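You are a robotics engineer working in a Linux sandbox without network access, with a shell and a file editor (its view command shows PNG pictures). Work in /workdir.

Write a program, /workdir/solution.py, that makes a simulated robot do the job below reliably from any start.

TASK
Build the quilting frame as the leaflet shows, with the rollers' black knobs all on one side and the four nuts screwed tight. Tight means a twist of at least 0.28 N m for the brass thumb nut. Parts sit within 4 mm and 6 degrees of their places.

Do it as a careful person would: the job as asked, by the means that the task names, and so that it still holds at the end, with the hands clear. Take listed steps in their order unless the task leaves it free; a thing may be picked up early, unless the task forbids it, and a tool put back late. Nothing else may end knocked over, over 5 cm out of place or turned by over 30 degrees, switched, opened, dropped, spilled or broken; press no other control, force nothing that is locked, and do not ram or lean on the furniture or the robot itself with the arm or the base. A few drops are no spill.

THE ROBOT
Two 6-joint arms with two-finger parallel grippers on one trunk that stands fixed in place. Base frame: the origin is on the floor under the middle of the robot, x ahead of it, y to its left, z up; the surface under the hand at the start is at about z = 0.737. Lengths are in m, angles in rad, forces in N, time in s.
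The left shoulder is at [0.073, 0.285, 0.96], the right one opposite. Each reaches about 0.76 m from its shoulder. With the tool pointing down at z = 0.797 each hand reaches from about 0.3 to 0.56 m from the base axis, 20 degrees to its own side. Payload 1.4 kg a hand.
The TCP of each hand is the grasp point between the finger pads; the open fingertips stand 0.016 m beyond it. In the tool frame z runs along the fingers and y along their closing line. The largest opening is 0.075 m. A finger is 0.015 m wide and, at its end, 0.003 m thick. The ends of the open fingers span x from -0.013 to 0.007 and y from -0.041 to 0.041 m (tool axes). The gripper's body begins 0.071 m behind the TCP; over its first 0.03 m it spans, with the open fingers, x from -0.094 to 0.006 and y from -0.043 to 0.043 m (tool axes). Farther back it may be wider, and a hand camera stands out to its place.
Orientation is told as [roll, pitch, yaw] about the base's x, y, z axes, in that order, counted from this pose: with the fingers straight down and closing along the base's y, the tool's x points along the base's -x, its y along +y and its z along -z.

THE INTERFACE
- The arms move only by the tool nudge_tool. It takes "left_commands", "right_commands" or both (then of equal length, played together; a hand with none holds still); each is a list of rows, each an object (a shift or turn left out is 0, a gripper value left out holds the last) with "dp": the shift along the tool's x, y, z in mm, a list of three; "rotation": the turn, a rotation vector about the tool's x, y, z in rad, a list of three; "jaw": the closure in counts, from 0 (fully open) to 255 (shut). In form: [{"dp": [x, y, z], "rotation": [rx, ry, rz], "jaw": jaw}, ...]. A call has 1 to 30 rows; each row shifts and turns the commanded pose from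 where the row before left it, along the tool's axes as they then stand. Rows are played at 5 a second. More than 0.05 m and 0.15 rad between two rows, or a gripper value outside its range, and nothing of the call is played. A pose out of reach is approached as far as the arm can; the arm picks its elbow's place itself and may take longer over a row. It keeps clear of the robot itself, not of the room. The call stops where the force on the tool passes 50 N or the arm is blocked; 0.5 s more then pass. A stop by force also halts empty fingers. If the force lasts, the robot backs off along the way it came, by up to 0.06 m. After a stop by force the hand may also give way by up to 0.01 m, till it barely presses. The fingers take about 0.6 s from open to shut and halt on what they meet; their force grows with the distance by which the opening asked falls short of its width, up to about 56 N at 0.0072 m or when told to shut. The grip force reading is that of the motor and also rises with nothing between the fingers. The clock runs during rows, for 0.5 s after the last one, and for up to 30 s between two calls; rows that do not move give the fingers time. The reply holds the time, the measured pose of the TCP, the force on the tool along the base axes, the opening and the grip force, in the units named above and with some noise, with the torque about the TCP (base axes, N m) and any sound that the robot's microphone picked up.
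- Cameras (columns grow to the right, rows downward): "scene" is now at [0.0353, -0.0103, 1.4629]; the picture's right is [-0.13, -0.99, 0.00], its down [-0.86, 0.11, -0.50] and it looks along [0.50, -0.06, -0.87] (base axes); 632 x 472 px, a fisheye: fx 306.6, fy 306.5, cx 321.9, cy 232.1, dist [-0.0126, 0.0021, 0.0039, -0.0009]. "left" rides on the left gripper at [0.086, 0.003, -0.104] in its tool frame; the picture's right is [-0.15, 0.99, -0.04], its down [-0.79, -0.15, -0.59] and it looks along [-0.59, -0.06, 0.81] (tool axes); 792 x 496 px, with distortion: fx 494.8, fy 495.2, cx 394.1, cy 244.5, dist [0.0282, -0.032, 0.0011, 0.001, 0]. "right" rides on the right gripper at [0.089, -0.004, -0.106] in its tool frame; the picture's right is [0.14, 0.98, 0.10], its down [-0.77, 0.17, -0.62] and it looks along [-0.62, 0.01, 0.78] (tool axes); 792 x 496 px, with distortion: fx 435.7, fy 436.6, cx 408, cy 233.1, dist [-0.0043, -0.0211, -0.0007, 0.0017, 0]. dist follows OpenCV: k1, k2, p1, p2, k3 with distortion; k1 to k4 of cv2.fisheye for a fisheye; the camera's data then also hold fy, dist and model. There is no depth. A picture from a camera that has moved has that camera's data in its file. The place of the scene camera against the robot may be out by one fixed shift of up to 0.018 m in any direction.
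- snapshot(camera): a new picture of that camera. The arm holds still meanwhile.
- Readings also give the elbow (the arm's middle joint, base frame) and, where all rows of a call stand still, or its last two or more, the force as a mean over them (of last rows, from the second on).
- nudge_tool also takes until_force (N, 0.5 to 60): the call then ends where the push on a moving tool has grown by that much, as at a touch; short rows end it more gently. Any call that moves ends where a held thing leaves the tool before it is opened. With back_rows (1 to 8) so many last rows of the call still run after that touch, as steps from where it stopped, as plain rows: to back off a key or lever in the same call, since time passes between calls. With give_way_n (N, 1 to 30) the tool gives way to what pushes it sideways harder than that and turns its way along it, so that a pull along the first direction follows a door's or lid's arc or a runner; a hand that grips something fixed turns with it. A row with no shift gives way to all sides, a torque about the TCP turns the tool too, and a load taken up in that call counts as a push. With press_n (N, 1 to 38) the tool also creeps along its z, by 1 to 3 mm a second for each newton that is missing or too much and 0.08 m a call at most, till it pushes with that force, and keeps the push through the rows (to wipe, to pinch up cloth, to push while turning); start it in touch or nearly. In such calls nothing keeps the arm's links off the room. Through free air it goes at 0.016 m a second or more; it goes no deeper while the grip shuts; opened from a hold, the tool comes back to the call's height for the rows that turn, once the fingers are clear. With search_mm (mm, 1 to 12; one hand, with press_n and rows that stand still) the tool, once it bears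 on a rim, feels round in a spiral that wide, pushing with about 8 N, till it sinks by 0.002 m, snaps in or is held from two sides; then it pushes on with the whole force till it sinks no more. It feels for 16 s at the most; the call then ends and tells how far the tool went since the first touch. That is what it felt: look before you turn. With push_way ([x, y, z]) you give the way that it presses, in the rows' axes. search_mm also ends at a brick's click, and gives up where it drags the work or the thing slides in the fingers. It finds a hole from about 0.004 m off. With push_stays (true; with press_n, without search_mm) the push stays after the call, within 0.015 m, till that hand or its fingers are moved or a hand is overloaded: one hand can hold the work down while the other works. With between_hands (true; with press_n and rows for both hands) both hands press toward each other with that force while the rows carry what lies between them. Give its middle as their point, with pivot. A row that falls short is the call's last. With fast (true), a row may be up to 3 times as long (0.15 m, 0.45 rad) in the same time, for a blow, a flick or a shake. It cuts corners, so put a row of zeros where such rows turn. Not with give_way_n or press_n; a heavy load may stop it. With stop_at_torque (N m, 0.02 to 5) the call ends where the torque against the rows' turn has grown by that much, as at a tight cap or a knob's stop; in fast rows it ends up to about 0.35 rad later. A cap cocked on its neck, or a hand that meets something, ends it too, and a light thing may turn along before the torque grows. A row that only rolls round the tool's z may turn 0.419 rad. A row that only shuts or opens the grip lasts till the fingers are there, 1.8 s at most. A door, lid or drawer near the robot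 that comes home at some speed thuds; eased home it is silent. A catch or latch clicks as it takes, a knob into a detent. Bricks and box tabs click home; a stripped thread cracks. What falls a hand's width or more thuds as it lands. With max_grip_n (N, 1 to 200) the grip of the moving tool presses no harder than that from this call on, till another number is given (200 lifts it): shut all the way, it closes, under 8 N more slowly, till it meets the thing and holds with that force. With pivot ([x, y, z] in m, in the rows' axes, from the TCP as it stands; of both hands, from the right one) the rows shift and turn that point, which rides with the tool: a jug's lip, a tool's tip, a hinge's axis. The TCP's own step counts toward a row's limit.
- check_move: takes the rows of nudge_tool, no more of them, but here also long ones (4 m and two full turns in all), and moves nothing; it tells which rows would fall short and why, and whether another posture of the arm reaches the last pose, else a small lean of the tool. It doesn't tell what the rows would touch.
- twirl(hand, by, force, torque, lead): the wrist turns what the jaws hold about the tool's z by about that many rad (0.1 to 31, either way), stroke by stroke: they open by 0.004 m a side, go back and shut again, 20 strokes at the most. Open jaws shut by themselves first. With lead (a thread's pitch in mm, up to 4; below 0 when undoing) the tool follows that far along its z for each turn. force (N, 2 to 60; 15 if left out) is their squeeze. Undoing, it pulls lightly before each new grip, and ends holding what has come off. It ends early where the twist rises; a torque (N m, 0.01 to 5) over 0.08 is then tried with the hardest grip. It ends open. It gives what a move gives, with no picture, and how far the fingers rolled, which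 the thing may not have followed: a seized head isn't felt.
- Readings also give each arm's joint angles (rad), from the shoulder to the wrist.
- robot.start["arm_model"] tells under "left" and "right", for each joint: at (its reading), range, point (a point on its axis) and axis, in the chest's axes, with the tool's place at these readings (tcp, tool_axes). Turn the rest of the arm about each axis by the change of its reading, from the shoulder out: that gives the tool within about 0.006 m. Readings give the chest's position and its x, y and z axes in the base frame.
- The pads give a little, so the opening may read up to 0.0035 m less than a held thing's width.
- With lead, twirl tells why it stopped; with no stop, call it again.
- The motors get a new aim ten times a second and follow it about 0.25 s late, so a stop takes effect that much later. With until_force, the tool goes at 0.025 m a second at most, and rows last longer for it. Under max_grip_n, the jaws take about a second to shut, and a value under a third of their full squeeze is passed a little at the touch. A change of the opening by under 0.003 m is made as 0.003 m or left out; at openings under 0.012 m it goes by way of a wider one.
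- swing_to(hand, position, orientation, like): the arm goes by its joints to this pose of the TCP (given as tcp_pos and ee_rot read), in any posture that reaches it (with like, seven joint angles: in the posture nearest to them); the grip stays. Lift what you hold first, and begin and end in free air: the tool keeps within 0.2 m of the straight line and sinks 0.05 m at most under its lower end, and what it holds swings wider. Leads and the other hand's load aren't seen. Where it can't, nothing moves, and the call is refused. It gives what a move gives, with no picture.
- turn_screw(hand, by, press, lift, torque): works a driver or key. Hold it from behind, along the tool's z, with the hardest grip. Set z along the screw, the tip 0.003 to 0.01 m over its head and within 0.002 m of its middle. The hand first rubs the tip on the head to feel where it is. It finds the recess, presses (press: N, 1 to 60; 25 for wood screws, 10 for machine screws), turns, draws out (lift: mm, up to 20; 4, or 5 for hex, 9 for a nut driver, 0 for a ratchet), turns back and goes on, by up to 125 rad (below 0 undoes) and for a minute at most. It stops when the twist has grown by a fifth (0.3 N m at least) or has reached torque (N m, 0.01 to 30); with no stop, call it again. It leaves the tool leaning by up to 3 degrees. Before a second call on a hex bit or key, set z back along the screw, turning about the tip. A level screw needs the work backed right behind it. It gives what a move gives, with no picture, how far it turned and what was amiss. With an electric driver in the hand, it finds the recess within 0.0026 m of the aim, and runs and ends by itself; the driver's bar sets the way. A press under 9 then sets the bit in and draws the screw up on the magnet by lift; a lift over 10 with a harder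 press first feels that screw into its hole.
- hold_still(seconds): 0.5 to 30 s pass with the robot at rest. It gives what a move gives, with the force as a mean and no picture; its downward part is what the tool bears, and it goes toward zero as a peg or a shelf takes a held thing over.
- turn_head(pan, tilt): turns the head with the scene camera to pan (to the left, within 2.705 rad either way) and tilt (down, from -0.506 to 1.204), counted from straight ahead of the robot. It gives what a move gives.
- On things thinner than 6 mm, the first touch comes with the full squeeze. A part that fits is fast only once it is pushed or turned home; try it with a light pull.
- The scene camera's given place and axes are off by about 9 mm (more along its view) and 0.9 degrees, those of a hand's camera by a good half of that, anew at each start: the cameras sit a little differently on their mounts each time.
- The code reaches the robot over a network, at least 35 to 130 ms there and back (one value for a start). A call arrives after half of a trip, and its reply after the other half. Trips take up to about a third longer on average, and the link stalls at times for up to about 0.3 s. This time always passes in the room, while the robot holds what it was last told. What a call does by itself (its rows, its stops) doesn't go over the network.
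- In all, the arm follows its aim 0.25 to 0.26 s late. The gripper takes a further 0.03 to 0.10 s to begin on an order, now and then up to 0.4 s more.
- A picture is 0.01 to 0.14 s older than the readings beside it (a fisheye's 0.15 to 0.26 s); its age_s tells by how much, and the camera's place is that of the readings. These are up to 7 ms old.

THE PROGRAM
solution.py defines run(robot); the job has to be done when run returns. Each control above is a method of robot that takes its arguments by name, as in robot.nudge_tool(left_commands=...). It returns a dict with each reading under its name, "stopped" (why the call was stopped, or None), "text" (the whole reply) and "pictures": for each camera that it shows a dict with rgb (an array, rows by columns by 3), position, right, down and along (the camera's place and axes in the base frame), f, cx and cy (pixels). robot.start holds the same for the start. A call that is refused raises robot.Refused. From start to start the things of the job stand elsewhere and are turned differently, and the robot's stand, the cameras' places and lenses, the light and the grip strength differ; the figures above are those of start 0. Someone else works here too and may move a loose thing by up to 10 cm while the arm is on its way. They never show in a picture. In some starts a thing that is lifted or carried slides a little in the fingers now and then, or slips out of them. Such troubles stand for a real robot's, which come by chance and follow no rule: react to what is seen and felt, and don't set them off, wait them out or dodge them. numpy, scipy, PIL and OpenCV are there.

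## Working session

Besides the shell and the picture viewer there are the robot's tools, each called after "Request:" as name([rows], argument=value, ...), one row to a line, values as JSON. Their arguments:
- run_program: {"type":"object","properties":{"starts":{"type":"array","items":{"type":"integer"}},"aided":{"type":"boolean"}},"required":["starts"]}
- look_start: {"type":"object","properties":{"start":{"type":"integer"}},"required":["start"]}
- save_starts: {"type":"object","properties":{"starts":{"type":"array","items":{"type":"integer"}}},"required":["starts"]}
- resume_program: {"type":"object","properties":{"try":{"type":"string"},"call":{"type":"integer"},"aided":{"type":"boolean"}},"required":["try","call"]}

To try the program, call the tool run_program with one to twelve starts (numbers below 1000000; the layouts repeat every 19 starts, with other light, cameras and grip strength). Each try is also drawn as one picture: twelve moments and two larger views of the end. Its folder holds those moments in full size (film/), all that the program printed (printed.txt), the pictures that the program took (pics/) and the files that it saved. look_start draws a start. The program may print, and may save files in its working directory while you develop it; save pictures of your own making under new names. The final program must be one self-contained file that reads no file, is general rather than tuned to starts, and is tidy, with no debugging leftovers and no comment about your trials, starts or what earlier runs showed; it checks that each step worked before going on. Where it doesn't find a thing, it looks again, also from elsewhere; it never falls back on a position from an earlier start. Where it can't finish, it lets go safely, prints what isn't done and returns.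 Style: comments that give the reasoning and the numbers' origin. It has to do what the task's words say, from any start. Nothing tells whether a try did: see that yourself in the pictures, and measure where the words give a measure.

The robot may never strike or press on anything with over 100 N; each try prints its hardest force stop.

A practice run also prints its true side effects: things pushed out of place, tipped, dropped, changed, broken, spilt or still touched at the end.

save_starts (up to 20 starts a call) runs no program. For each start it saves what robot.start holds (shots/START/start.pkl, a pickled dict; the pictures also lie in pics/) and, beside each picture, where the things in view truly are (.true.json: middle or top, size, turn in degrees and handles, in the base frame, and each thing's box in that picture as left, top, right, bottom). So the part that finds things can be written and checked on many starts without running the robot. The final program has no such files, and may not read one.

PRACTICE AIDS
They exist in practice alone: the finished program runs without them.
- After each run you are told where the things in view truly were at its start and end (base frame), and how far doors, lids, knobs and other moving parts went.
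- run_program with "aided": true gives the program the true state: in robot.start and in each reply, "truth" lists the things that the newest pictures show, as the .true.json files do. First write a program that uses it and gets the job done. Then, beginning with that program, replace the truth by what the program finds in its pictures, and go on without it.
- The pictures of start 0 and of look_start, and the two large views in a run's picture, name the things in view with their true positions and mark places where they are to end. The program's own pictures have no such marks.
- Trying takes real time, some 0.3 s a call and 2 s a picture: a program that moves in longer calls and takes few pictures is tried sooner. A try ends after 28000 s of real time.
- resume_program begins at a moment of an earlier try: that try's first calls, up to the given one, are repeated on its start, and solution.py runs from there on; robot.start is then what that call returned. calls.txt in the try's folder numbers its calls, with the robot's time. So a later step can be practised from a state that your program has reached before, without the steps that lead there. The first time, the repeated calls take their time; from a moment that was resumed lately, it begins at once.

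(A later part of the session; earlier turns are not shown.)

Request:
run_program(starts=[76,77,80,81,84,85,86,87,88,89,91,92], aided=true)

```text
start 76: the program ran to its end; ended at 84 s after 25 calls; force stops 0; side effects: none; picture: runs/021_start76/film.png
truly, at the start (base frame, m): frame leg middle [0.249, -0.373, 0.814], turned 86.0 degrees; frame leg middle [0.315, -0.377, 0.814], turned 86.0 degrees; frame leg middle [0.382, -0.381, 0.814], turned 86.0 degrees; frame leg middle [0.448, -0.385, 0.814], turned 86.0 degrees; notched rail middle [0.416, 0.18, 0.758], turned 169.0 degrees; notched rail middle [0.461, -0.455, 0.748], turned 6.0 degrees; quilt roller middle [0.396, 0.37, 0.763], turned -4.0 degrees; quilt roller middle [0.392, 0.314, 0.763], turned -4.0 degrees; quilt roller middle [0.388, 0.257, 0.763], turned -4.0 degrees; keeper bar middle [0.396, -0.304, 0.752], turned 173.0 degrees; keeper bar middle [0.214, -0.274, 0.752], turned 89.0 degrees; brass thumb nut middle [0.271, 0.118, 0.753], turned -53.0 degrees; brass thumb nut middle [0.269, 0.058, 0.753], turned 61.0 degrees; brass thumb nut middle [0.267, -0.017, 0.753], turned 53.0 degrees; brass thumb nut middle [0.258, -0.114, 0.753], turned -17.0 degrees; project board middle [0.372, -0.005, 0.753], turned -94.0 degrees
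truly, at the end (base frame, m): frame leg middle [0.249, -0.373, 0.814], turned 86.0 degrees; frame leg middle [0.315, -0.377, 0.814], turned 86.0 degrees; frame leg middle [0.382, -0.381, 0.814], turned 86.0 degrees; frame leg middle [0.448, -0.385, 0.814], turned 86.0 degrees; notched rail middle [0.416, 0.18, 0.758], turned 169.0 degrees; notched rail middle [0.461, -0.455, 0.748], turned 6.0 degrees; quilt roller middle [0.396, 0.37, 0.763], turned -4.0 degrees; quilt roller middle [0.392, 0.314, 0.763], turned -4.0 degrees; quilt roller middle [0.388, 0.257, 0.763], turned -4.0 degrees; keeper bar middle [0.396, -0.304, 0.752], turned 173.0 degrees; keeper bar middle [0.214, -0.274, 0.752], turned 89.0 degrees; brass thumb nut middle [0.271, 0.118, 0.753], turned -53.0 degrees; brass thumb nut middle [0.269, 0.058, 0.753], turned 61.0 degrees; brass thumb nut middle [0.267, -0.017, 0.753], turned 53.0 degrees; brass thumb nut middle [0.258, -0.114, 0.753], turned -17.0 degrees
began 03:51:37
  look #6 right cam 11.3mm 1.53deg s=0.9379 f=0.84 (0.3s)  boa0:0.68/76[-2.7  5.1  1.2][ 0.  0. -0.]
  look #8 right cam 2.2mm 0.94deg s=0.9410 f=0.86 (0.2s)  boa0:0.88/68[-2.8  0.4 -0.3][ 0.   0.  -0.2]
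  look #11 left cam 9.0mm 2.20deg s=0.9456 f=0.85 (0.3s)  boa0:0.63/52[ 3.2  0.9 -1.3][-0.   0.  -0.3] leg4:0.13/7
  look #13 left cam 2.1mm 0.83deg s=0.9400 f=0.82 (0.3s)  boa0:0.63/167[-2.1 -0.8  2.4][-0.   0.   0.1]
  look #15 scene cam 0.4mm 0.02deg s=0.9410 f=0.00 (0.2s)  leg2:0.62/49 leg3:0.64/45 leg4:0.61/40 leg5:0.62/48
found {'board': 1, 'base': 1, 'leg': 4, 'rail': 1, 'roller': 3, 'keeper': 2, 'nut': 4}
  look #16 scene cam 0.2mm 0.01deg s=0.9410 f=0.00 (0.3s)  leg2:0.62/49 leg3:0.63/45 leg4:0.62/40 leg5:0.63/48
  look #18 left cam 0.5mm 0.09deg s=0.9403 f=0.85 (0.6s)  rai6:0.36/114
  look #21 right cam 1.2mm 0.03deg s=0.9399 f=0.84 (0.1s)  kee11:0.89/85[ 2.5 -0.  -0.1][-0.  0.  0.]
  look #23 right cam 2.8mm 0.15deg s=0.9476 f=0.84 (0.4s)  boa0:0.88/78[ 1.4 -0.8  0.3][-0.   0.   0.1] rai7:0.87/26[0.4 0.1 0.7][0.7 0.9 0. ] kee12:0.88/103[ 0.6  0.3 -0.8][-0.4  1.6  0.4]
  look #25 scene cam 0.2mm 0.01deg s=0.9475 f=0.00 (0.3s)  leg2:0.63/46 leg3:0.63/45 leg4:0.60/40 leg5:0.62/47 rai6:0.60/65
found {'rail': [np.float64(1.0), np.float64(1.0)], 'keeper': [np.float64(1.0), np.float64(1.0)], 'nut': [np.float64(1.0), np.float64(1.0), np.float64(1.0), np.float64(1.0)]}
  vs truth leg[-6.6 -3.6  0.6] leg[-6.5 -4.1  0.6] leg[-7.2 -4.6  0.5] leg[-6.8 -5.   0.6] rai[-4.8 -5.4  0.7] rai[-49.6 629.4  10.7] rol[-8.8 -4.7  1.5] rol[-8.6 -5.5  1.5] rol[-8.4 -5.3  1.5] kee[-6.8 -5.1  1. ] kee[-6.8 -3.6  1. ] nut[-4.3 -5.   1.2] nut[-4.8 -4.2  1.2] nut[-5.1 -4.5  1.2] nut[-5.4 -4.2  1. ]
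ended 03:52:51 18.458517882

start 77: the program ran to its end; ended at 76 s after 25 calls; force stops 0; side effects: none; picture: runs/021_start77/film.png
truly, at the start (base frame, m): frame leg middle [0.441, -0.342, 0.809], turned -87.0 degrees; frame leg middle [0.509, -0.341, 0.809], turned 91.0 degrees; frame leg middle [0.578, -0.34, 0.809], turned 91.0 degrees; frame leg middle [0.646, -0.339, 0.809], turned 91.0 degrees; notched rail middle [0.477, 0.266, 0.752], turned 170.0 degrees; notched rail middle [0.722, -0.29, 0.742], turned 90.0 degrees; quilt roller middle [0.534, 0.434, 0.757], turned 1.0 degrees; quilt roller middle [0.534, 0.375, 0.757], turned 1.0 degrees; quilt roller middle [0.535, 0.316, 0.757], turned 1.0 degrees; keeper bar middle [0.448, -0.197, 0.746], turned 174.0 degrees; keeper bar middle [0.496, -0.295, 0.746], turned 176.0 degrees; brass thumb nut middle [0.422, 0.128, 0.747], turned 94.0 degrees; brass thumb nut middle [0.402, 0.09, 0.747], turned -103.0 degrees; brass thumb nut middle [0.428, -0.026, 0.747], turned -177.0 degrees; brass thumb nut middle [0.401, -0.063, 0.747], turned -74.0 degrees; project board middle [0.539, 0.046, 0.747], turned -89.0 degrees
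truly, at the end (base frame, m): frame leg middle [0.441, -0.342, 0.809], turned -87.0 degrees; frame leg middle [0.509, -0.341, 0.809], turned 91.0 degrees; frame leg middle [0.578, -0.34, 0.809], turned 91.0 degrees; frame leg middle [0.646, -0.339, 0.809], turned 91.0 degrees; notched rail middle [0.477, 0.266, 0.752], turned 170.0 degrees; notched rail middle [0.722, -0.29, 0.742], turned 90.0 degrees; quilt roller middle [0.534, 0.434, 0.757], turned 1.0 degrees; quilt roller middle [0.534, 0.375, 0.757], turned 1.0 degrees; quilt roller middle [0.535, 0.316, 0.757], turned 1.0 degrees; keeper bar middle [0.448, -0.197, 0.746], turned 174.0 degrees; keeper bar middle [0.496, -0.295, 0.746], turned 176.0 degrees; brass thumb nut middle [0.422, 0.128, 0.747], turned 94.0 degrees; brass thumb nut middle [0.402, 0.09, 0.747], turned -103.0 degrees; brass thumb nut middle [0.428, -0.026, 0.747], turned -177.0 degrees; brass thumb nut middle [0.401, -0.063, 0.747], turned -74.0 degrees
began 03:51:38
  look #6 right cam 5.4mm 3.26deg s=0.9714 f=0.86 (0.5s)  boa0:0.55/178[-8.  -7.3 -8.9][-0.   0.  -0.6]
  look #8 right cam 7.5mm 0.63deg s=0.9779 f=0.86 (0.3s)  boa0:0.86/68[-2.8 -3.8  0.5][-0.  -0.   0.2] bas1:0.84/82[0.1 1.7 0. ][0. 0. 0.]
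  look #11 left cam 8.2mm 0.69deg s=0.9760 f=0.85 (0.2s)  boa0:0.57/127[ 3.6 -3.5  2. ][ 0.  -0.  -0.3]
  look #13 left cam 0.6mm 0.29deg s=0.9731 f=0.87 (0.3s)  boa0:0.56/148[-0.4 -0.7  0.7][-0.  0. -0.]
  look #15 scene cam 0.9mm 0.07deg s=0.9743 f=0.00 (0.9s)  leg3:0.61/42 leg4:0.64/36
found {'board': 1, 'base': 1, 'leg': 4, 'rail': 1, 'roller': 3, 'keeper': 2, 'nut': 4}
  look #16 scene cam 0.5mm 0.03deg s=0.9744 f=0.00 (0.3s)  leg3:0.60/42
  look #18 left cam 1.4mm 0.13deg s=0.9750 f=0.87 (0.2s)  boa0:0.86/183[ 0.5 -0.4 -0.8][-0.  0. -0.] rai6:0.88/203[ 0.6  0.8 -0.3][-0. -0.  0.] nut14:0.89/48[ 0.7  0.7 -0.1][0. 0. 0.]
  look #21 right cam 1.2mm 0.14deg s=0.9756 f=0.86 (0.2s)  leg2:0.75/10[ 0.1 -0.2  0. ][-0.1 -0.   1.7] rol8:0.45/44 kee11:0.86/91[ 0.7 -0.4 -1. ][ 0.7 -1.1  0.8] kee12:0.81/97[ 0.7 -1.1 -0.1][-0.  -0.  -1.4]
  look #23 right cam 0.9mm 0.22deg s=0.9758 f=0.87 (0.2s) 
  look #25 scene cam 0.2mm 0.02deg s=0.9759 f=0.00 (0.3s)  leg3:0.62/42 leg4:0.64/36
found {'rail': [np.float64(1.0)], 'keeper': [np.float64(1.0), np.float64(1.0)], 'nut': [np.float64(1.0), np.float64(1.0), np.float64(1.0), np.float64(1.0)]}
  vs truth leg[-6.5  2.6 -0.5] leg[-6.1  2.2 -0.5] leg[-6.8  1.7 -0.5] leg[-6.4  1.3 -0.4] rai[-4.8  0.7 -1. ] rai[-249.8  556.7    9. ] rol[-9.4  0.3 -0.1] rol[-8.7  0.6 -0.2] rol[-9.1  0.9 -0.1] kee[-5.3  2.1 -1. ] kee[-6.4  2.1 -0.8] nut[-4.5  1.9 -0.9] nut[-4.8  1.2 -0.7] nut[-5.6  1.5 -0.9] nut[-5.3  2.  -1. ]
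ended 03:52:47 18.056793393

start 80: the program ran to its end; ended at 76 s after 25 calls; force stops 0; side effects: none; picture: runs/021_start80/film.png
truly, at the start (base frame, m): frame leg middle [0.473, -0.389, 0.819], turned 95.0 degrees; frame leg middle [0.539, -0.383, 0.819], turned 95.0 degrees; frame leg middle [0.604, -0.378, 0.819], turned 95.0 degrees; notched rail middle [0.527, 0.178, 0.764], turned -165.0 degrees; notched rail middle [0.72, -0.036, 0.753], turned -84.0 degrees; quilt roller middle [0.511, 0.357, 0.77], turned 5.0 degrees; quilt roller middle [0.516, 0.301, 0.77], turned 5.0 degrees; quilt roller middle [0.52, 0.245, 0.77], turned 5.0 degrees; keeper bar middle [0.451, -0.298, 0.758], turned 174.0 degrees; keeper bar middle [0.625, -0.319, 0.758], turned 14.0 degrees; brass thumb nut middle [0.444, 0.072, 0.759], turned -146.0 degrees; brass thumb nut middle [0.437, -0.005, 0.759], turned 36.0 degrees; brass thumb nut middle [0.448, -0.049, 0.759], turned 68.0 degrees; brass thumb nut middle [0.453, -0.086, 0.759], turned -52.0 degrees; project board middle [0.541, -0.012, 0.759], turned -85.0 degrees; frame base middle [0.574, -0.01, 0.762], turned -85.0 degrees
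truly, at the end (base frame, m): frame leg middle [0.473, -0.389, 0.819], turned 95.0 degrees; frame leg middle [0.539, -0.383, 0.819], turned 95.0 degrees; frame leg middle [0.604, -0.378, 0.819], turned 95.0 degrees; frame leg middle [0.669, -0.373, 0.819], turned 95.0 degrees; notched rail middle [0.527, 0.178, 0.764], turned -165.0 degrees; notched rail middle [0.72, -0.036, 0.753], turned -84.0 degrees; quilt roller middle [0.511, 0.357, 0.77], turned 5.0 degrees; quilt roller middle [0.516, 0.301, 0.77], turned 5.0 degrees; quilt roller middle [0.52, 0.245, 0.77], turned 5.0 degrees; keeper bar middle [0.451, -0.298, 0.758], turned 174.0 degrees; keeper bar middle [0.625, -0.319, 0.758], turned 14.0 degrees; brass thumb nut middle [0.444, 0.072, 0.759], turned -146.0 degrees; brass thumb nut middle [0.437, -0.005, 0.759], turned 36.0 degrees; brass thumb nut middle [0.448, -0.049, 0.759], turned 68.0 degrees; brass thumb nut middle [0.453, -0.086, 0.759], turned -52.0 degrees
began 03:51:37
  look #6 right cam 6.2mm 4.54deg s=0.9513 f=0.86 (0.5s)  boa0:0.67/126[-9.8  3.6  2.8][-0.  -0.  -1.4]
  look #8 right cam 7.8mm 1.22deg s=0.9424 f=0.87 (0.1s)  boa0:0.84/55[-2.  -6.3  1.1][-0.   0.   1.2] bas1:0.87/108[-0.  1. -0.][ 0.   0.  -0.1]
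  look #11 left cam 10.1mm 1.71deg s=0.9423 f=0.87 (0.3s)  boa0:0.62/133[-1.2  1.2 -0.6][ 0.  -0.   0.1]
  look #13 left cam 2.0mm 0.28deg s=0.9402 f=0.82 (0.4s)  boa0:0.61/136[-2.3  0.6  1.1][ 0.  -0.   0.2]
  look #15 scene cam 1.7mm 0.14deg s=0.9408 f=0.00 (0.8s)  leg2:0.58/37 leg3:0.64/37 leg4:0.56/33
found {'board': 1, 'base': 1, 'leg': 4, 'rail': 1, 'roller': 3, 'keeper': 2, 'nut': 4}
  look #16 scene cam 0.7mm 0.05deg s=0.9408 f=0.00 (0.2s)  leg2:0.56/37 leg3:0.65/36 leg4:0.56/34
  look #18 left cam 0.7mm 0.08deg s=0.9378 f=0.86 (0.2s)  boa0:0.85/70[-1.4  0.5  0.3][ 0. -0. -0.] rai6:0.88/150[ 0.9  0.5 -0.3][ 0.  -0.   0.1]
  look #21 right cam 1.2mm 0.15deg s=0.9376 f=0.87 (0.1s)  kee12:0.89/13[ 0.7 -1.  -1.2][ 0.3 -0.2 -0.4]
  look #23 right cam 1.1mm 0.21deg s=0.9389 f=0.85 (0.2s) 
  look #25 scene cam 0.2mm 0.01deg s=0.9389 f=0.00 (0.2s)  leg2:0.59/37 leg3:0.64/36 leg4:0.58/34
found {'rail': [np.float64(1.0)], 'keeper': [np.float64(1.0), np.float64(1.0)], 'nut': [np.float64(1.0), np.float64(1.0), np.float64(1.0), np.float64(1.0)]}
  vs truth leg[ 3.7  0.3 -1.3] leg[ 3.4 -0.4 -1.3] leg[ 3.9 -0.2 -1.3] leg[ 4.3  0.1 -1.2] rai[ 4.5  2.2 -1.9] rai[-188.5  216.2    9.1] rol[-0.7  2.6 -2. ] rol[-1.3  2.5 -1.9] rol[-0.5  2.3 -2. ] kee[ 2.8  0.4 -0.8] kee[ 3.7 -0.5 -1.4] nut[ 4.2  1.8 -1.4] nut[ 4.   1.8 -1.4] nut[ 3.7  1.4 -1.2] nut[ 4.1  1.8 -1.2]
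ended 03:52:39 17.007452496

start 81: the program ran to its end; ended at 64 s after 24 calls; force stops 0; side effects: none; picture: runs/021_start81/film.png
truly, at the start (base frame, m): frame leg middle [0.391, -0.415, 0.824], turned -91.0 degrees; frame leg middle [0.459, -0.42, 0.824], turned 85.0 degrees; frame leg middle [0.526, -0.426, 0.824], turned 85.0 degrees; frame leg middle [0.593, -0.431, 0.824], turned 85.0 degrees; notched rail middle [0.345, 0.043, 0.756], turned 92.0 degrees; notched rail middle [0.446, -0.225, 0.768], turned -16.0 degrees; quilt roller middle [0.554, 0.337, 0.773], turned -5.0 degrees; quilt roller middle [0.55, 0.28, 0.773], turned -5.0 degrees; quilt roller middle [0.545, 0.222, 0.773], turned -5.0 degrees; keeper bar middle [0.503, -0.325, 0.762], turned 0.0 degrees; keeper bar middle [0.509, -0.377, 0.762], turned -173.0 degrees; brass thumb nut middle [0.427, 0.095, 0.763], turned -129.0 degrees; brass thumb nut middle [0.425, -0.019, 0.763], turned -15.0 degrees; brass thumb nut middle [0.407, -0.096, 0.763], turned 125.0 degrees; brass thumb nut middle [0.393, -0.147, 0.763], turned -16.0 degrees
truly, at the end (base frame, m): frame leg middle [0.391, -0.415, 0.824], turned -91.0 degrees; frame leg middle [0.459, -0.42, 0.824], turned 85.0 degrees; frame leg middle [0.526, -0.426, 0.824], turned 85.0 degrees; frame leg middle [0.593, -0.431, 0.824], turned 85.0 degrees; notched rail middle [0.345, 0.043, 0.756], turned 92.0 degrees; notched rail middle [0.446, -0.225, 0.768], turned -16.0 degrees; quilt roller middle [0.554, 0.337, 0.773], turned -5.0 degrees; quilt roller middle [0.55, 0.28, 0.773], turned -5.0 degrees; quilt roller middle [0.545, 0.222, 0.773], turned -5.0 degrees; keeper bar middle [0.503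, -0.325, 0.762], turned 0.0 degrees; keeper bar middle [0.509, -0.377, 0.762], turned -173.0 degrees; brass thumb nut middle [0.427, 0.095, 0.763], turned -129.0 degrees; brass thumb nut middle [0.425, -0.019, 0.763], turned -15.0 degrees; brass thumb nut middle [0.407, -0.096, 0.763], turned 125.0 degrees; brass thumb nut middle [0.393, -0.147, 0.763], turned -16.0 degrees
began 03:52:44
  look #6 right cam 7.9mm 5.52deg s=0.9854 f=0.82 (0.3s)  boa0:0.50/33[2.  2.7 9.8][-0.  -0.  -0.6]
  look #8 right cam 3.6mm 0.53deg s=0.9625 f=0.86 (0.2s)  boa0:0.87/48[-1.1 -2.4  1.5][-0.   0.   0.5]
  look #11 left cam 11.6mm 2.84deg s=0.9635 f=0.85 (0.3s)  boa0:0.58/128[-3.4  2.  -4.5][0.  0.  0.1]
  look #13 left cam 5.8mm 0.78deg s=0.9650 f=0.85 (0.3s)  boa0:0.58/126[-2.9  2.2  1. ][-0.  -0.   0.3]
  look #15 scene cam 1.6mm 0.13deg s=0.9659 f=0.00 (0.9s)  boa0:0.64/199
found {'board': 1, 'base': 1, 'leg': 4, 'rail': 1, 'roller': 3, 'keeper': 2, 'nut': 4}
  look #16 scene cam 0.4mm 0.03deg s=0.9656 f=0.00 (0.2s)  leg3:0.63/37
  look #18 right cam 0.7mm 0.14deg s=0.9641 f=0.87 (0.2s)  rai6:0.88/117[ 1.1 -0.2 -0. ][ 0.  -0.   0.2] rol8:0.46/18 kee11:0.85/49[ 0.6 -0.5 -0. ][-0.   0.  -1.1] kee12:0.89/70[ 2.3 -0.   0.1][-0.  -0.  -0.1] nut16:0.83/40[ 0.9 -0.5 -0.1][0. 0. 0.]
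  look #20 right cam 0.5mm 0.12deg s=0.9650 f=0.85 (0.1s) 
  look #22 right cam 0.3mm 0.19deg s=0.9646 f=0.87 (0.1s) 
  look #24 scene cam 0.3mm 0.03deg s=0.9644 f=0.00 (0.2s)  leg3:0.64/37
found {'rail': [np.float64(1.0)], 'keeper': [np.float64(1.0), np.float64(1.0)], 'nut': [np.float64(1.0), np.float64(1.0), np.float64(1.0), np.float64(1.0)]}
  vs truth leg[13.6  3.   0.2] leg[13.2  3.5  0.1] leg[13.6  5.1  0.2] leg[14.1  5.8  0.2] rai[ 110.9 -263.5   11.4] rai[ 9.9  4.5 -0.6] rol[-4.4  6.6  0.1] rol[-3.9  5.8  0. ] rol[-2.6  6.1  0.1] kee[11.8  4.2 -0.5] kee[12.2  5.  -0.5] nut[ 4.1  3.1 -0.5] nut[ 6.2  4.2 -0.4] nut[ 8.1  3.9 -0.6] nut[ 8.3  3.4 -0.6]
ended 03:53:51 16.624902389

start 84: the program ran to its end; ended at 75 s after 25 calls; force stops 0; side effects: none; picture: runs/021_start84/film.png
truly, at the start (base frame, m): frame leg middle [0.391, -0.404, 0.824], turned 88.0 degrees; frame leg middle [0.459, -0.406, 0.824], turned 88.0 degrees; frame leg middle [0.527, -0.408, 0.824], turned 88.0 degrees; notched rail middle [0.518, 0.173, 0.767], turned 175.0 degrees; notched rail middle [0.534, -0.478, 0.755], turned -9.0 degrees; quilt roller middle [0.513, 0.36, 0.773], turned -2.0 degrees; quilt roller middle [0.512, 0.302, 0.773], turned -2.0 degrees; quilt roller middle [0.51, 0.244, 0.773], turned -2.0 degrees; keeper bar middle [0.507, -0.294, 0.761], turned 152.0 degrees; keeper bar middle [0.443, -0.337, 0.761], turned -12.0 degrees; brass thumb nut middle [0.387, 0.093, 0.762], turned 82.0 degrees; brass thumb nut middle [0.383, -0.015, 0.762], turned -26.0 degrees; brass thumb nut middle [0.381, -0.068, 0.762], turned -170.0 degrees; brass thumb nut middle [0.397, -0.132, 0.762], turned -85.0 degrees; project board middle [0.503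, -0.024, 0.762], turned -92.0 degrees; frame base middle [0.537, -0.025, 0.765], turned -92.0 degrees
truly, at the end (base frame, m): frame leg middle [0.391, -0.404, 0.824], turned 88.0 degrees; frame leg middle [0.459, -0.406, 0.824], turned 88.0 degrees; frame leg middle [0.527, -0.408, 0.824], turned 88.0 degrees; frame leg middle [0.595, -0.41, 0.824], turned 88.0 degrees; notched rail middle [0.518, 0.173, 0.767], turned 175.0 degrees; notched rail middle [0.534, -0.478, 0.755], turned -9.0 degrees; quilt roller middle [0.513, 0.36, 0.773], turned -2.0 degrees; quilt roller middle [0.512, 0.302, 0.773], turned -2.0 degrees; quilt roller middle [0.51, 0.244, 0.773], turned -2.0 degrees; keeper bar middle [0.507, -0.294, 0.761], turned 152.0 degrees; keeper bar middle [0.443, -0.337, 0.761], turned -12.0 degrees; brass thumb nut middle [0.387, 0.093, 0.762], turned 82.0 degrees; brass thumb nut middle [0.383, -0.015, 0.762], turned -26.0 degrees; brass thumb nut middle [0.381, -0.068, 0.762], turned -170.0 degrees; brass thumb nut middle [0.397, -0.132, 0.762], turned -85.0 degrees
began 03:52:13
  look #6 right cam 24.9mm 3.03deg s=0.9724 f=0.82 (0.3s)  boa0:0.51/29[-7.  -7.2 -1.9][0.  0.  0.2]
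  look #8 right cam 3.3mm 0.90deg s=0.9737 f=0.83 (0.4s)  boa0:0.85/48[-2.3  0.7  1.9][ 0.   0.  -0.2]
  look #11 left cam 9.1mm 4.01deg s=0.9719 f=0.86 (0.3s)  boa0:0.65/89[ 8.1 -7.1  7.1][ 0.  0. -1.]
  look #13 left cam 1.9mm 0.41deg s=0.9686 f=0.86 (0.4s)  boa0:0.58/124[-1.1 -1.   1.7][-0.  -0.   0.1]
  look #15 scene cam 2.0mm 0.20deg s=0.9696 f=0.00 (0.9s)  leg2:0.63/40 leg3:0.57/43 leg4:0.53/37
found {'board': 1, 'base': 1, 'leg': 4, 'rail': 1, 'roller': 3, 'keeper': 2, 'nut': 4}
  look #16 scene cam 0.8mm 0.05deg s=0.9694 f=0.00 (0.2s)  leg2:0.62/40 leg3:0.56/43 leg4:0.52/37
  look #18 left cam 0.8mm 0.20deg s=0.9684 f=0.88 (0.2s)  rai6:0.86/156[ 1.   0.6 -0.5][-0.   0.  -0.6]
  look #21 right cam 0.7mm 0.14deg s=0.9688 f=0.82 (0.1s)  leg3:0.61/47
  look #23 right cam 1.1mm 0.14deg s=0.9663 f=0.85 (0.1s)  boa0:0.86/56[-1.1  0.1  1.9][-0. -0. -0.]
  look #25 scene cam 0.4mm 0.03deg s=0.9663 f=0.00 (0.3s)  leg3:0.57/43 leg4:0.53/37 kee12:0.59/40
found {'rail': [np.float64(1.0)], 'keeper': [np.float64(1.0), np.float64(1.0)], 'nut': [np.float64(1.0), np.float64(1.0), np.float64(1.0), np.float64(1.0)]}
  vs truth leg[1.3 3.4 1.1] leg[1.  3.1 1. ] leg[0.8 2.8 1.1] leg[0.5 2.5 1. ] rai[4.2 1.5 0.8] rai[-11.8 652.5  12.8] rol[0.3 0.9 1. ] rol[-0.6  0.9  1. ] rol[-0.4  1.   1. ] kee[1.2 3.1 1.3] kee[1.6 3.2 1.3] nut[3.8 3.  1.3] nut[3.4 3.2 1.3] nut[2.8 3.8 1.3] nut[2.7 4.4 1.3]
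ended 03:53:33 18.97337221

start 85: the program ran to its end; ended at 85 s after 26 calls; force stops 0; side effects: none; picture: runs/021_start85/film.png
truly, at the start (base frame, m): frame leg middle [0.39, -0.275, 0.824], turned 87.0 degrees; frame leg middle [0.456, -0.278, 0.824], turned 87.0 degrees; frame leg middle [0.522, -0.281, 0.824], turned -89.0 degrees; frame leg middle [0.589, -0.284, 0.824], turned 87.0 degrees; notched rail middle [0.389, 0.323, 0.768], turned -11.0 degrees; notched rail middle [0.506, -0.12, 0.768], turned -16.0 degrees; quilt roller middle [0.526, 0.469, 0.774], turned -3.0 degrees; quilt roller middle [0.523, 0.412, 0.774], turned -3.0 degrees; quilt roller middle [0.52, 0.355, 0.774], turned -3.0 degrees; keeper bar middle [0.585, -0.19, 0.763], turned 20.0 degrees; keeper bar middle [0.575, -0.332, 0.757], turned 176.0 degrees; brass thumb nut middle [0.396, 0.189, 0.764], turned 78.0 degrees; brass thumb nut middle [0.408, 0.137, 0.764], turned 136.0 degrees; brass thumb nut middle [0.411, 0.065, 0.764], turned -166.0 degrees; brass thumb nut middle [0.396, 0.013, 0.764], turned -67.0 degrees; project board middle [0.507, 0.094, 0.764], turned -93.0 degrees
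truly, at the end (base frame, m): frame leg middle [0.39, -0.275, 0.824], turned 87.0 degrees; frame leg middle [0.456, -0.278, 0.824], turned 87.0 degrees; frame leg middle [0.522, -0.281, 0.824], turned -89.0 degrees; frame leg middle [0.589, -0.284, 0.824], turned 87.0 degrees; notched rail middle [0.389, 0.323, 0.768], turned -11.0 degrees; notched rail middle [0.506, -0.12, 0.768], turned -16.0 degrees; quilt roller middle [0.526, 0.469, 0.774], turned -3.0 degrees; quilt roller middle [0.523, 0.412, 0.774], turned -3.0 degrees; quilt roller middle [0.52, 0.355, 0.774], turned -3.0 degrees; keeper bar middle [0.585, -0.19, 0.763], turned 20.0 degrees; keeper bar middle [0.575, -0.332, 0.757], turned 176.0 degrees; brass thumb nut middle [0.396, 0.189, 0.764], turned 78.0 degrees; brass thumb nut middle [0.408, 0.137, 0.764], turned 136.0 degrees; brass thumb nut middle [0.411, 0.065, 0.764], turned -166.0 degrees; brass thumb nut middle [0.396, 0.013, 0.764], turned -67.0 degrees
began 03:52:51
  look #6 right cam 13.9mm 6.27deg s=0.9493 f=0.86 (0.6s)  boa0:0.60/233[12.1 -3.2 12.8][0.  0.  1.2]
  look #8 right cam 10.4mm 0.87deg s=0.9345 f=0.80 (0.2s)  boa0:0.82/73[-2.   0.9  2.9][-0.   0.  -0.6]
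  look #11 left cam 12.0mm 3.05deg s=0.9315 f=0.84 (0.5s)  boa0:0.50/116[-9.9  4.8 -4.2][-0.   0.   0.7]
  look #13 left cam 4.6mm 0.82deg s=0.9393 f=0.76 (0.3s)  boa0:0.61/159[-2.6  3.6  1.1][0.  0.  0.3]
  look #15 scene cam 4.7mm 0.37deg s=0.9405 f=0.00 (0.9s)  leg2:0.61/52 leg3:0.58/44 leg4:0.52/38 leg5:0.53/39
found {'board': 1, 'base': 1, 'leg': 4, 'rail': 2, 'roller': 3, 'keeper': 1, 'nut': 4}
  look #17 right cam 2.1mm 0.22deg s=0.9374 f=0.88 (0.4s)  boa0:0.85/116[-1.  -0.3  1.2][-0.  0.  0.] leg3:0.65/57 leg4:0.79/66[0.2 0.1 0. ][-0.1  0.   1.5] rai6:0.87/179[ 1.1  0.3 -0.1][-0.  -0.  -0.2] rai7:0.58/72[-1.4 -0.6  1.7][-0.6  0.4 -0.1] kee11:0.85/83[ 2.  -1.4 -0.7][ 1.4 -0.6  0.1] nut13:0.88/51[0.9 1.1 0.1][0. 0. 0.] nut14:0.87/51[1.  1.  0.1][0. 0. 0.] nut15:0.86/49[0.5 1.1 0.1][0. 0. 0.] nut16:0.87/49[0.3 1.1 0.1][0. 0. 0.]
  look #20 left cam 3.5mm 0.28deg s=0.9401 f=0.84 (0.4s)  boa0:0.87/182[0.6 0.1 1. ][-0.  0.  0.] rai7:0.51/102[-0.2 -0.5  0.1][ 0.3 -0.6 -1. ]
  look #22 scene cam 1.6mm 0.11deg s=0.9400 f=0.00 (0.2s)  leg2:0.61/53 leg3:0.57/44 leg4:0.52/37 leg5:0.53/39
  look #24 right cam 1.5mm 0.31deg s=0.9399 f=0.86 (0.2s) 
  look #26 scene cam 0.7mm 0.05deg s=0.9398 f=0.00 (0.3s)  leg2:0.63/51 leg3:0.55/44 leg4:0.53/38 leg5:0.54/40
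found {'rail': [np.float64(1.0), np.float64(1.0)], 'keeper': [np.float64(1.0)], 'nut': [np.float64(1.0), np.float64(1.0), np.float64(1.0), np.float64(1.0)]}
  vs truth leg[ 9.6 11.3  4.1] leg[ 9.7 12.   4. ] leg[ 9.5 12.7  4.1] leg[ 8.1 13.7  4.1] rai[0.3 6.5 4.4] rai[ 6.8 11.9  4.5] rol[-8.6  8.   4.3] rol[-7.5  8.6  4.3] rol[-6.3  9.2  4.4] kee[ 6.9 13.   3.9] kee[ 16.9 155.    9.9] nut[2.2 8.  3.8] nut[2.5 8.2 3.9] nut[3.7 8.4 4. ] nut[4.5 8.8 4. ]
ended 03:54:07 19.668617421

start 86: the program ran to its end; ended at 77 s after 25 calls; force stops 0; side effects: none; picture: runs/021_start86/film.png
truly, at the start (base frame, m): frame leg middle [0.456, -0.245, 0.81], turned 93.0 degrees; frame leg middle [0.521, -0.242, 0.81], turned 93.0 degrees; frame leg middle [0.586, -0.239, 0.81], turned 93.0 degrees; frame leg middle [0.652, -0.236, 0.81], turned -174.0 degrees; notched rail middle [0.533, 0.332, 0.755], turned 180.0 degrees; notched rail middle [0.718, -0.185, 0.746], turned 97.0 degrees; quilt roller middle [0.521, 0.496, 0.761], turned 3.0 degrees; quilt roller middle [0.524, 0.44, 0.761], turned 3.0 degrees; quilt roller middle [0.526, 0.384, 0.761], turned 3.0 degrees; keeper bar middle [0.575, -0.123, 0.75], turned 179.0 degrees; keeper bar middle [0.556, -0.158, 0.75], turned 180.0 degrees; brass thumb nut middle [0.433, 0.204, 0.751], turned -131.0 degrees; brass thumb nut middle [0.445, 0.133, 0.751], turned 27.0 degrees; brass thumb nut middle [0.401, 0.094, 0.751], turned 75.0 degrees; brass thumb nut middle [0.408, 0.008, 0.751], turned -67.0 degrees; project board middle [0.538, 0.127, 0.751], turned -87.0 degrees
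truly, at the end (base frame, m): frame leg middle [0.456, -0.245, 0.81], turned 93.0 degrees; frame leg middle [0.521, -0.242, 0.81], turned 93.0 degrees; frame leg middle [0.586, -0.239, 0.81], turned 93.0 degrees; frame leg middle [0.652, -0.236, 0.81], turned -174.0 degrees; notched rail middle [0.533, 0.332, 0.755], turned 180.0 degrees; notched rail middle [0.718, -0.185, 0.746], turned 97.0 degrees; quilt roller middle [0.521, 0.496, 0.761], turned 3.0 degrees; quilt roller middle [0.524, 0.44, 0.761], turned 3.0 degrees; quilt roller middle [0.526, 0.384, 0.761], turned 3.0 degrees; keeper bar middle [0.575, -0.123, 0.75], turned 179.0 degrees; keeper bar middle [0.556, -0.158, 0.75], turned 180.0 degrees; brass thumb nut middle [0.433, 0.204, 0.751], turned -131.0 degrees; brass thumb nut middle [0.445, 0.133, 0.751], turned 27.0 degrees; brass thumb nut middle [0.401, 0.094, 0.751], turned 75.0 degrees; brass thumb nut middle [0.408, 0.008, 0.751], turned -67.0 degrees
began 03:52:44
  look #6 right cam 16.7mm 5.60deg s=0.9198 f=0.83 (0.3s)  boa0:0.71/138[-7.7  7.1 -3.9][ 0.  -0.  -0.9] bas1:0.88/203[ 1.6 -0.7  0. ][0.  0.  0.2]
  look #8 right cam 4.9mm 0.74deg s=0.9260 f=0.83 (0.1s)  boa0:0.88/68[ 0.  -1.1  0. ][-0.  -0.   0.4] leg4:0.81/32[-0.1 -0.1 -0. ][ 0.1 -0.  -1.3]
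  look #11 left cam 13.7mm 3.07deg s=0.9373 f=0.85 (0.2s)  boa0:0.59/88[12.2  2.9  2.1][-0.  -0.  -0.8]
  look #13 left cam 2.5mm 0.40deg s=0.9302 f=0.87 (0.4s)  boa0:0.63/153[ 0.7 -2.2  0.3][-0.  -0.  -0.1]
  look #15 scene cam 3.2mm 0.23deg s=0.9313 f=0.00 (0.9s)  boa0:0.65/192 leg2:0.50/46 leg3:0.52/43 leg4:0.46/38 leg5:0.43/39
found {'board': 1, 'base': 1, 'leg': 4, 'rail': 1, 'roller': 3, 'keeper': 2, 'nut': 4}
  look #16 scene cam 0.8mm 0.05deg s=0.9312 f=0.00 (1.3s)  leg2:0.48/47 leg3:0.59/42 leg4:0.46/39 leg5:0.42/39
  look #18 left cam 0.8mm 0.15deg s=0.9287 f=0.87 (0.2s)  nut14:0.83/27[ 1.7  1.  -0.1][0. 0. 0.]
  look #21 right cam 3.1mm 0.47deg s=0.9331 f=0.83 (0.3s)  boa0:0.85/50[3.7 3.3 0.2][-0.   0.   0.2] leg5:0.62/22 kee12:0.89/104[ 2.4 -0.6 -0.1][0. 0. 0.]
  look #23 right cam 2.4mm 0.33deg s=0.9330 f=0.87 (0.2s)  boa0:0.86/82[-0.9 -1.   3.2][ 0.  0. -0.] leg3:0.57/51
  look #25 scene cam 0.5mm 0.04deg s=0.9330 f=0.00 (1.2s)  leg2:0.50/47 leg3:0.57/43 leg4:0.51/37 leg5:0.44/36
found {'rail': [np.float64(1.0)], 'keeper': [np.float64(1.0), np.float64(1.0)], 'nut': [np.float64(1.0), np.float64(1.0), np.float64(1.0), np.float64(1.0)]}
  vs truth leg[ -6.7 -10.1   0.2] leg[ -6.5 -11.1   0.1] leg[ -6.  -12.4   0.1] leg[ -6.7 -13.6   0.1] rai[  2.4 -10.6   0.1] rai[-182.6  506.4    9.1] rol[  0.6 -10.1  -0.2] rol[ -0.7 -10.   -0.2] rol[ -1.  -10.1  -0.2] kee[ -5.  -11.6  -0.5] kee[ -5.9 -11.3  -0.5] nut[ 0.2 -9.2 -0.6] nut[-0.5 -8.4 -0.4] nut[-1.4 -8.3 -0.6] nut[-3.5 -8.1 -0.5]
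ended 03:53:59 18.818720221

start 87: the program ran to its end; ended at 198 s after 62 calls; force stops 0; side effects: none; picture: runs/021_start87/film.png
truly, at the start (base frame, m): frame leg middle [0.35, -0.402, 0.814], turned 87.0 degrees; frame leg middle [0.419, -0.406, 0.814], turned 83.0 degrees; frame leg middle [0.489, -0.41, 0.814], turned -96.0 degrees; frame leg middle [0.559, -0.413, 0.814], turned 87.0 degrees; notched rail middle [0.494, 0.202, 0.755], turned 172.0 degrees; notched rail middle [0.461, -0.223, 0.755], turned 171.0 degrees; quilt roller middle [0.497, 0.381, 0.761], turned -3.0 degrees; quilt roller middle [0.494, 0.321, 0.761], turned -3.0 degrees; quilt roller middle [0.491, 0.261, 0.761], turned -3.0 degrees; keeper bar middle [0.31, -0.295, 0.749], turned 87.0 degrees; keeper bar middle [0.529, -0.317, 0.749], turned -144.0 degrees; brass thumb nut middle [0.36, 0.072, 0.75], turned 63.0 degrees; brass thumb nut middle [0.331, 0.027, 0.75], turned -14.0 degrees; brass thumb nut middle [0.384, -0.02, 0.75], turned 76.0 degrees; brass thumb nut middle [0.365, -0.078, 0.75], turned 83.0 degrees; project board middle [0.476, -0.014, 0.75], turned -93.0 degrees
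truly, at the end (base frame, m): frame leg middle [0.35, -0.402, 0.814], turned 87.0 degrees; frame leg middle [0.419, -0.406, 0.814], turned 83.0 degrees; frame leg middle [0.489, -0.41, 0.814], turned -96.0 degrees; frame leg middle [0.559, -0.413, 0.814], turned 87.0 degrees; notched rail middle [0.494, 0.202, 0.755], turned 172.0 degrees; notched rail middle [0.461, -0.223, 0.755], turned 171.0 degrees; quilt roller middle [0.497, 0.381, 0.761], turned -3.0 degrees; quilt roller middle [0.494, 0.321, 0.761], turned -3.0 degrees; quilt roller middle [0.491, 0.261, 0.761], turned -3.0 degrees; keeper bar middle [0.31, -0.295, 0.749], turned 87.0 degrees; keeper bar middle [0.529, -0.317, 0.749], turned -144.0 degrees; brass thumb nut middle [0.36, 0.072, 0.75], turned 63.0 degrees; brass thumb nut middle [0.331, 0.027, 0.75], turned -14.0 degrees; brass thumb nut middle [0.384, -0.02, 0.75], turned 76.0 degrees; brass thumb nut middle [0.365, -0.078, 0.75], turned 83.0 degrees
cam 5.2mm 0.75deg s=0.9963 f=0.85 (0.2s)  boa0:0.87/63[-1.9 -4.3  2.3][ 0.  -0.   0.3] leg3:0.80/71[ 0.1 -0.1 -0. ][-0.  -0.1 -3.2]
  look #11 left cam 13.8mm 3.03deg s=1.0011 f=0.84 (0.1s)  boa0:0.66/72[ 9.7 -3.4  2.1][ 0.  -0.  -0.7] leg5:0.56/31
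  look #13 left cam 3.3mm 0.23deg s=0.9930 f=0.84 (0.4s)  boa0:0.57/142[-1.2 -2.   1.9][-0.  0.  0.]
  look #15 scene cam 1.1mm 0.08deg s=0.9937 f=0.00 (0.2s)  leg2:0.60/44 leg3:0.61/44
found {'board': 1, 'base': 1, 'leg': 4, 'rail': 2, 'roller': 3, 'keeper': 1, 'nut': 4}
  look #17 right cam 0.8mm 0.16deg s=0.9945 f=0.83 (0.4s)  leg4:0.79/11[ 0.1 -0.3  0. ][-0.  0. -1.] kee11:0.48/18[ 3.1  1.1 -3.7][-0.9 -2.7  4.3]
  look #20 left cam 0.8mm 0.18deg s=0.9942 f=0.81 (0.3s)  kee11:0.80/12[-0.1 -1.6  1.2][-0.6 -0.6  0.2]
  look #22 scene cam 0.4mm 0.03deg s=0.9941 f=0.00 (0.4s)  leg2:0.62/44 leg3:0.60/44 kee11:0.56/7
  look #24 left cam 1.4mm 0.18deg s=0.9932 f=0.86 (0.3s)  kee11:0.46/16[ 0.2 -0.8 -1.7][-1.4 -0.5 -0. ]
  look #26 left cam 2.4mm 0.36deg s=0.9954 f=0.80 (0.2s) 
  look #28 left cam 0.3mm 0.15deg s=0.9948 f=0.80 (0.2s) 
  look #30 left cam 0.5mm 0.09deg s=0.9950 f=0.84 (0.1s) 
  look #32 left cam 0.8mm 0.13deg s=0.9954 f=0.87 (0.1s) 
  look #34 left cam 0.9mm 0.09deg s=0.9950 f=0.83 (0.2s)  rai6:0.41/23
  look #36 left cam 0.8mm 0.16deg s=0.9953 f=0.86 (0.1s) 
  look #38 left cam 0.5mm 0.14deg s=0.9950 f=0.83 (0.1s) 
  look #40 left cam 1.0mm 0.21deg s=0.9957 f=0.87 (0.1s) 
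  look #44 right cam 1.2mm 0.38deg s=0.9948 f=0.85 (0.2s)  rai7:0.60/81
  look #48 left cam 0.4mm 0.06deg s=0.9939 f=0.87 (0.1s) 
  look #50 left cam 0.3mm 0.08deg s=0.9939 f=0.86 (0.1s) 
  look #54 right cam 1.2mm 0.14deg s=0.9946 f=0.84 (0.2s)  rol10:0.59/27
  look #56 right cam 0.8mm 0.16deg s=0.9946 f=0.85 (0.1s) 
  look #58 right cam 0.4mm 0.15deg s=0.9946 f=0.85 (0.1s)  boa0:0.60/32
  look #60 right cam 0.9mm 0.10deg s=0.9947 f=0.86 (0.2s)  rol8:0.29/13
  look #62 scene cam 0.3mm 0.01deg s=0.9947 f=0.00 (0.2s)  leg2:0.59/44 leg3:0.60/44
found {'rail': [np.float64(1.0), np.float64(1.0)], 'keeper': [np.float64(1.0)], 'nut': [np.float64(1.0), np.float64(1.0), np.float64(1.0), np.float64(1.0)]}
  vs truth leg[-7.6 -1.4  3.1] leg[-7.  -2.   3.1] leg[-7.3 -2.5  3.1] leg[-7.9 -3.9  3.2] rai[-1.6 -3.6  3.5] rai[-6.2 -2.7  3.5] rol[-4.2 -4.7  3.3] rol[-5.1 -4.3  3.5] rol[-5.9 -3.8  3.4] kee[212.7 -25.4   3.4] kee[-6.3 -3.4  3.4] nut[-2.1 -1.9  3.5] nut[-2.3 -2.1  3.5] nut[-2.6 -2.2  3.4] nut[-3.3 -1.9  3.5]
ended 03:54:59 47.447047672

start 88: the program ran to its end; ended at 72 s after 25 calls; force stops 0; side effects: none; picture: runs/021_start88/film.png
truly, at the start (base frame, m): frame leg middle [0.433, -0.317, 0.819], turned 92.0 degrees; frame leg middle [0.5, -0.314, 0.819], turned 92.0 degrees; frame leg middle [0.566, -0.312, 0.819], turned 92.0 degrees; frame leg middle [0.633, -0.31, 0.819], turned -173.0 degrees; notched rail middle [0.51, 0.267, 0.763], turned -177.0 degrees; notched rail middle [0.584, -0.134, 0.763], turned 170.0 degrees; quilt roller middle [0.507, 0.439, 0.769], turned 2.0 degrees; quilt roller middle [0.509, 0.382, 0.769], turned 2.0 degrees; quilt roller middle [0.511, 0.325, 0.769], turned 2.0 degrees; keeper bar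 middle [0.552, -0.214, 0.758], turned -2.0 degrees; keeper bar middle [0.516, -0.26, 0.758], turned -14.0 degrees; brass thumb nut middle [0.409, 0.124, 0.758], turned -15.0 degrees; brass thumb nut middle [0.417, 0.08, 0.758], turned -77.0 degrees; brass thumb nut middle [0.401, 0.001, 0.758], turned 47.0 degrees; brass thumb nut middle [0.418, -0.056, 0.758], turned -47.0 degrees; project board middle [0.52, 0.062, 0.758], turned -88.0 degrees
truly, at the end (base frame, m): frame leg middle [0.433, -0.317, 0.819], turned 92.0 degrees; frame leg middle [0.5, -0.314, 0.819], turned 92.0 degrees; frame leg middle [0.566, -0.312, 0.819], turned 92.0 degrees; frame leg middle [0.633, -0.31, 0.819], turned -173.0 degrees; notched rail middle [0.51, 0.267, 0.763], turned -177.0 degrees; notched rail middle [0.584, -0.134, 0.763], turned 170.0 degrees; quilt roller middle [0.507, 0.439, 0.769], turned 2.0 degrees; quilt roller middle [0.509, 0.382, 0.769], turned 2.0 degrees; quilt roller middle [0.511, 0.325, 0.769], turned 2.0 degrees; keeper bar middle [0.552, -0.214, 0.758], turned -2.0 degrees; keeper bar middle [0.516, -0.26, 0.758], turned -14.0 degrees; brass thumb nut middle [0.409, 0.124, 0.758], turned -15.0 degrees; brass thumb nut middle [0.417, 0.08, 0.758], turned -77.0 degrees; brass thumb nut middle [0.401, 0.001, 0.758], turned 47.0 degrees; brass thumb nut middle [0.418, -0.056, 0.758], turned -47.0 degrees
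began 03:52:51
  look #5 right cam 4.5mm 5.08deg s=0.9562 f=0.82 (0.2s)  boa0:0.72/94[-0.7  4.3  9.9][-0.   0.  -0.9]
  look #7 right cam 8.0mm 1.08deg s=0.9520 f=0.80 (0.2s)  boa0:0.79/32[ 1.8 -1.5  1.1][-0.  -0.   0.9] bas1:0.84/71[-0.1  1.3  0. ][ 0.  0. -0.]
  look #10 left cam 4.1mm 5.81deg s=0.9446 f=0.85 (0.2s)  boa0:0.62/80[-3.6 -2.   5.1][ 0.  -0.   0.5]
  look #12 left cam 5.1mm 0.57deg s=0.9469 f=0.82 (0.3s)  boa0:0.59/141[ 2.6  2.  -1.9][ 0.  -0.  -0.4]
  look #14 scene cam 4.5mm 0.35deg s=0.9482 f=0.00 (0.9s)  boa0:0.60/196 leg2:0.56/44 leg3:0.45/43 leg4:0.59/37 leg5:0.65/40
found {'board': 1, 'base': 1, 'leg': 4, 'rail': 2, 'roller': 3, 'keeper': 2, 'nut': 4}
  look #16 left cam 1.2mm 0.16deg s=0.9475 f=0.87 (0.2s)  rai6:0.88/104[0.8 0.7 0. ][ 0.  -0.   0.1]
  look #19 right cam 0.9mm 0.29deg s=0.9475 f=0.87 (0.2s)  leg4:0.77/55[ 0.1  0.1 -0.1][-0.1  0.   1.1] rai7:0.87/168[ 1.8 -0.7 -0.3][ 0.  -0.   0.4] kee12:0.87/44[ 5.3 -2.5  0.2][ 0.  -0.   0.2] nut13:0.87/16[ 1.1 -0.2 -0. ][0. 0. 0.]
  look #21 right cam 0.7mm 0.03deg s=0.9463 f=0.86 (0.2s) 
  look #23 right cam 0.9mm 0.08deg s=0.9455 f=0.84 (0.2s) 
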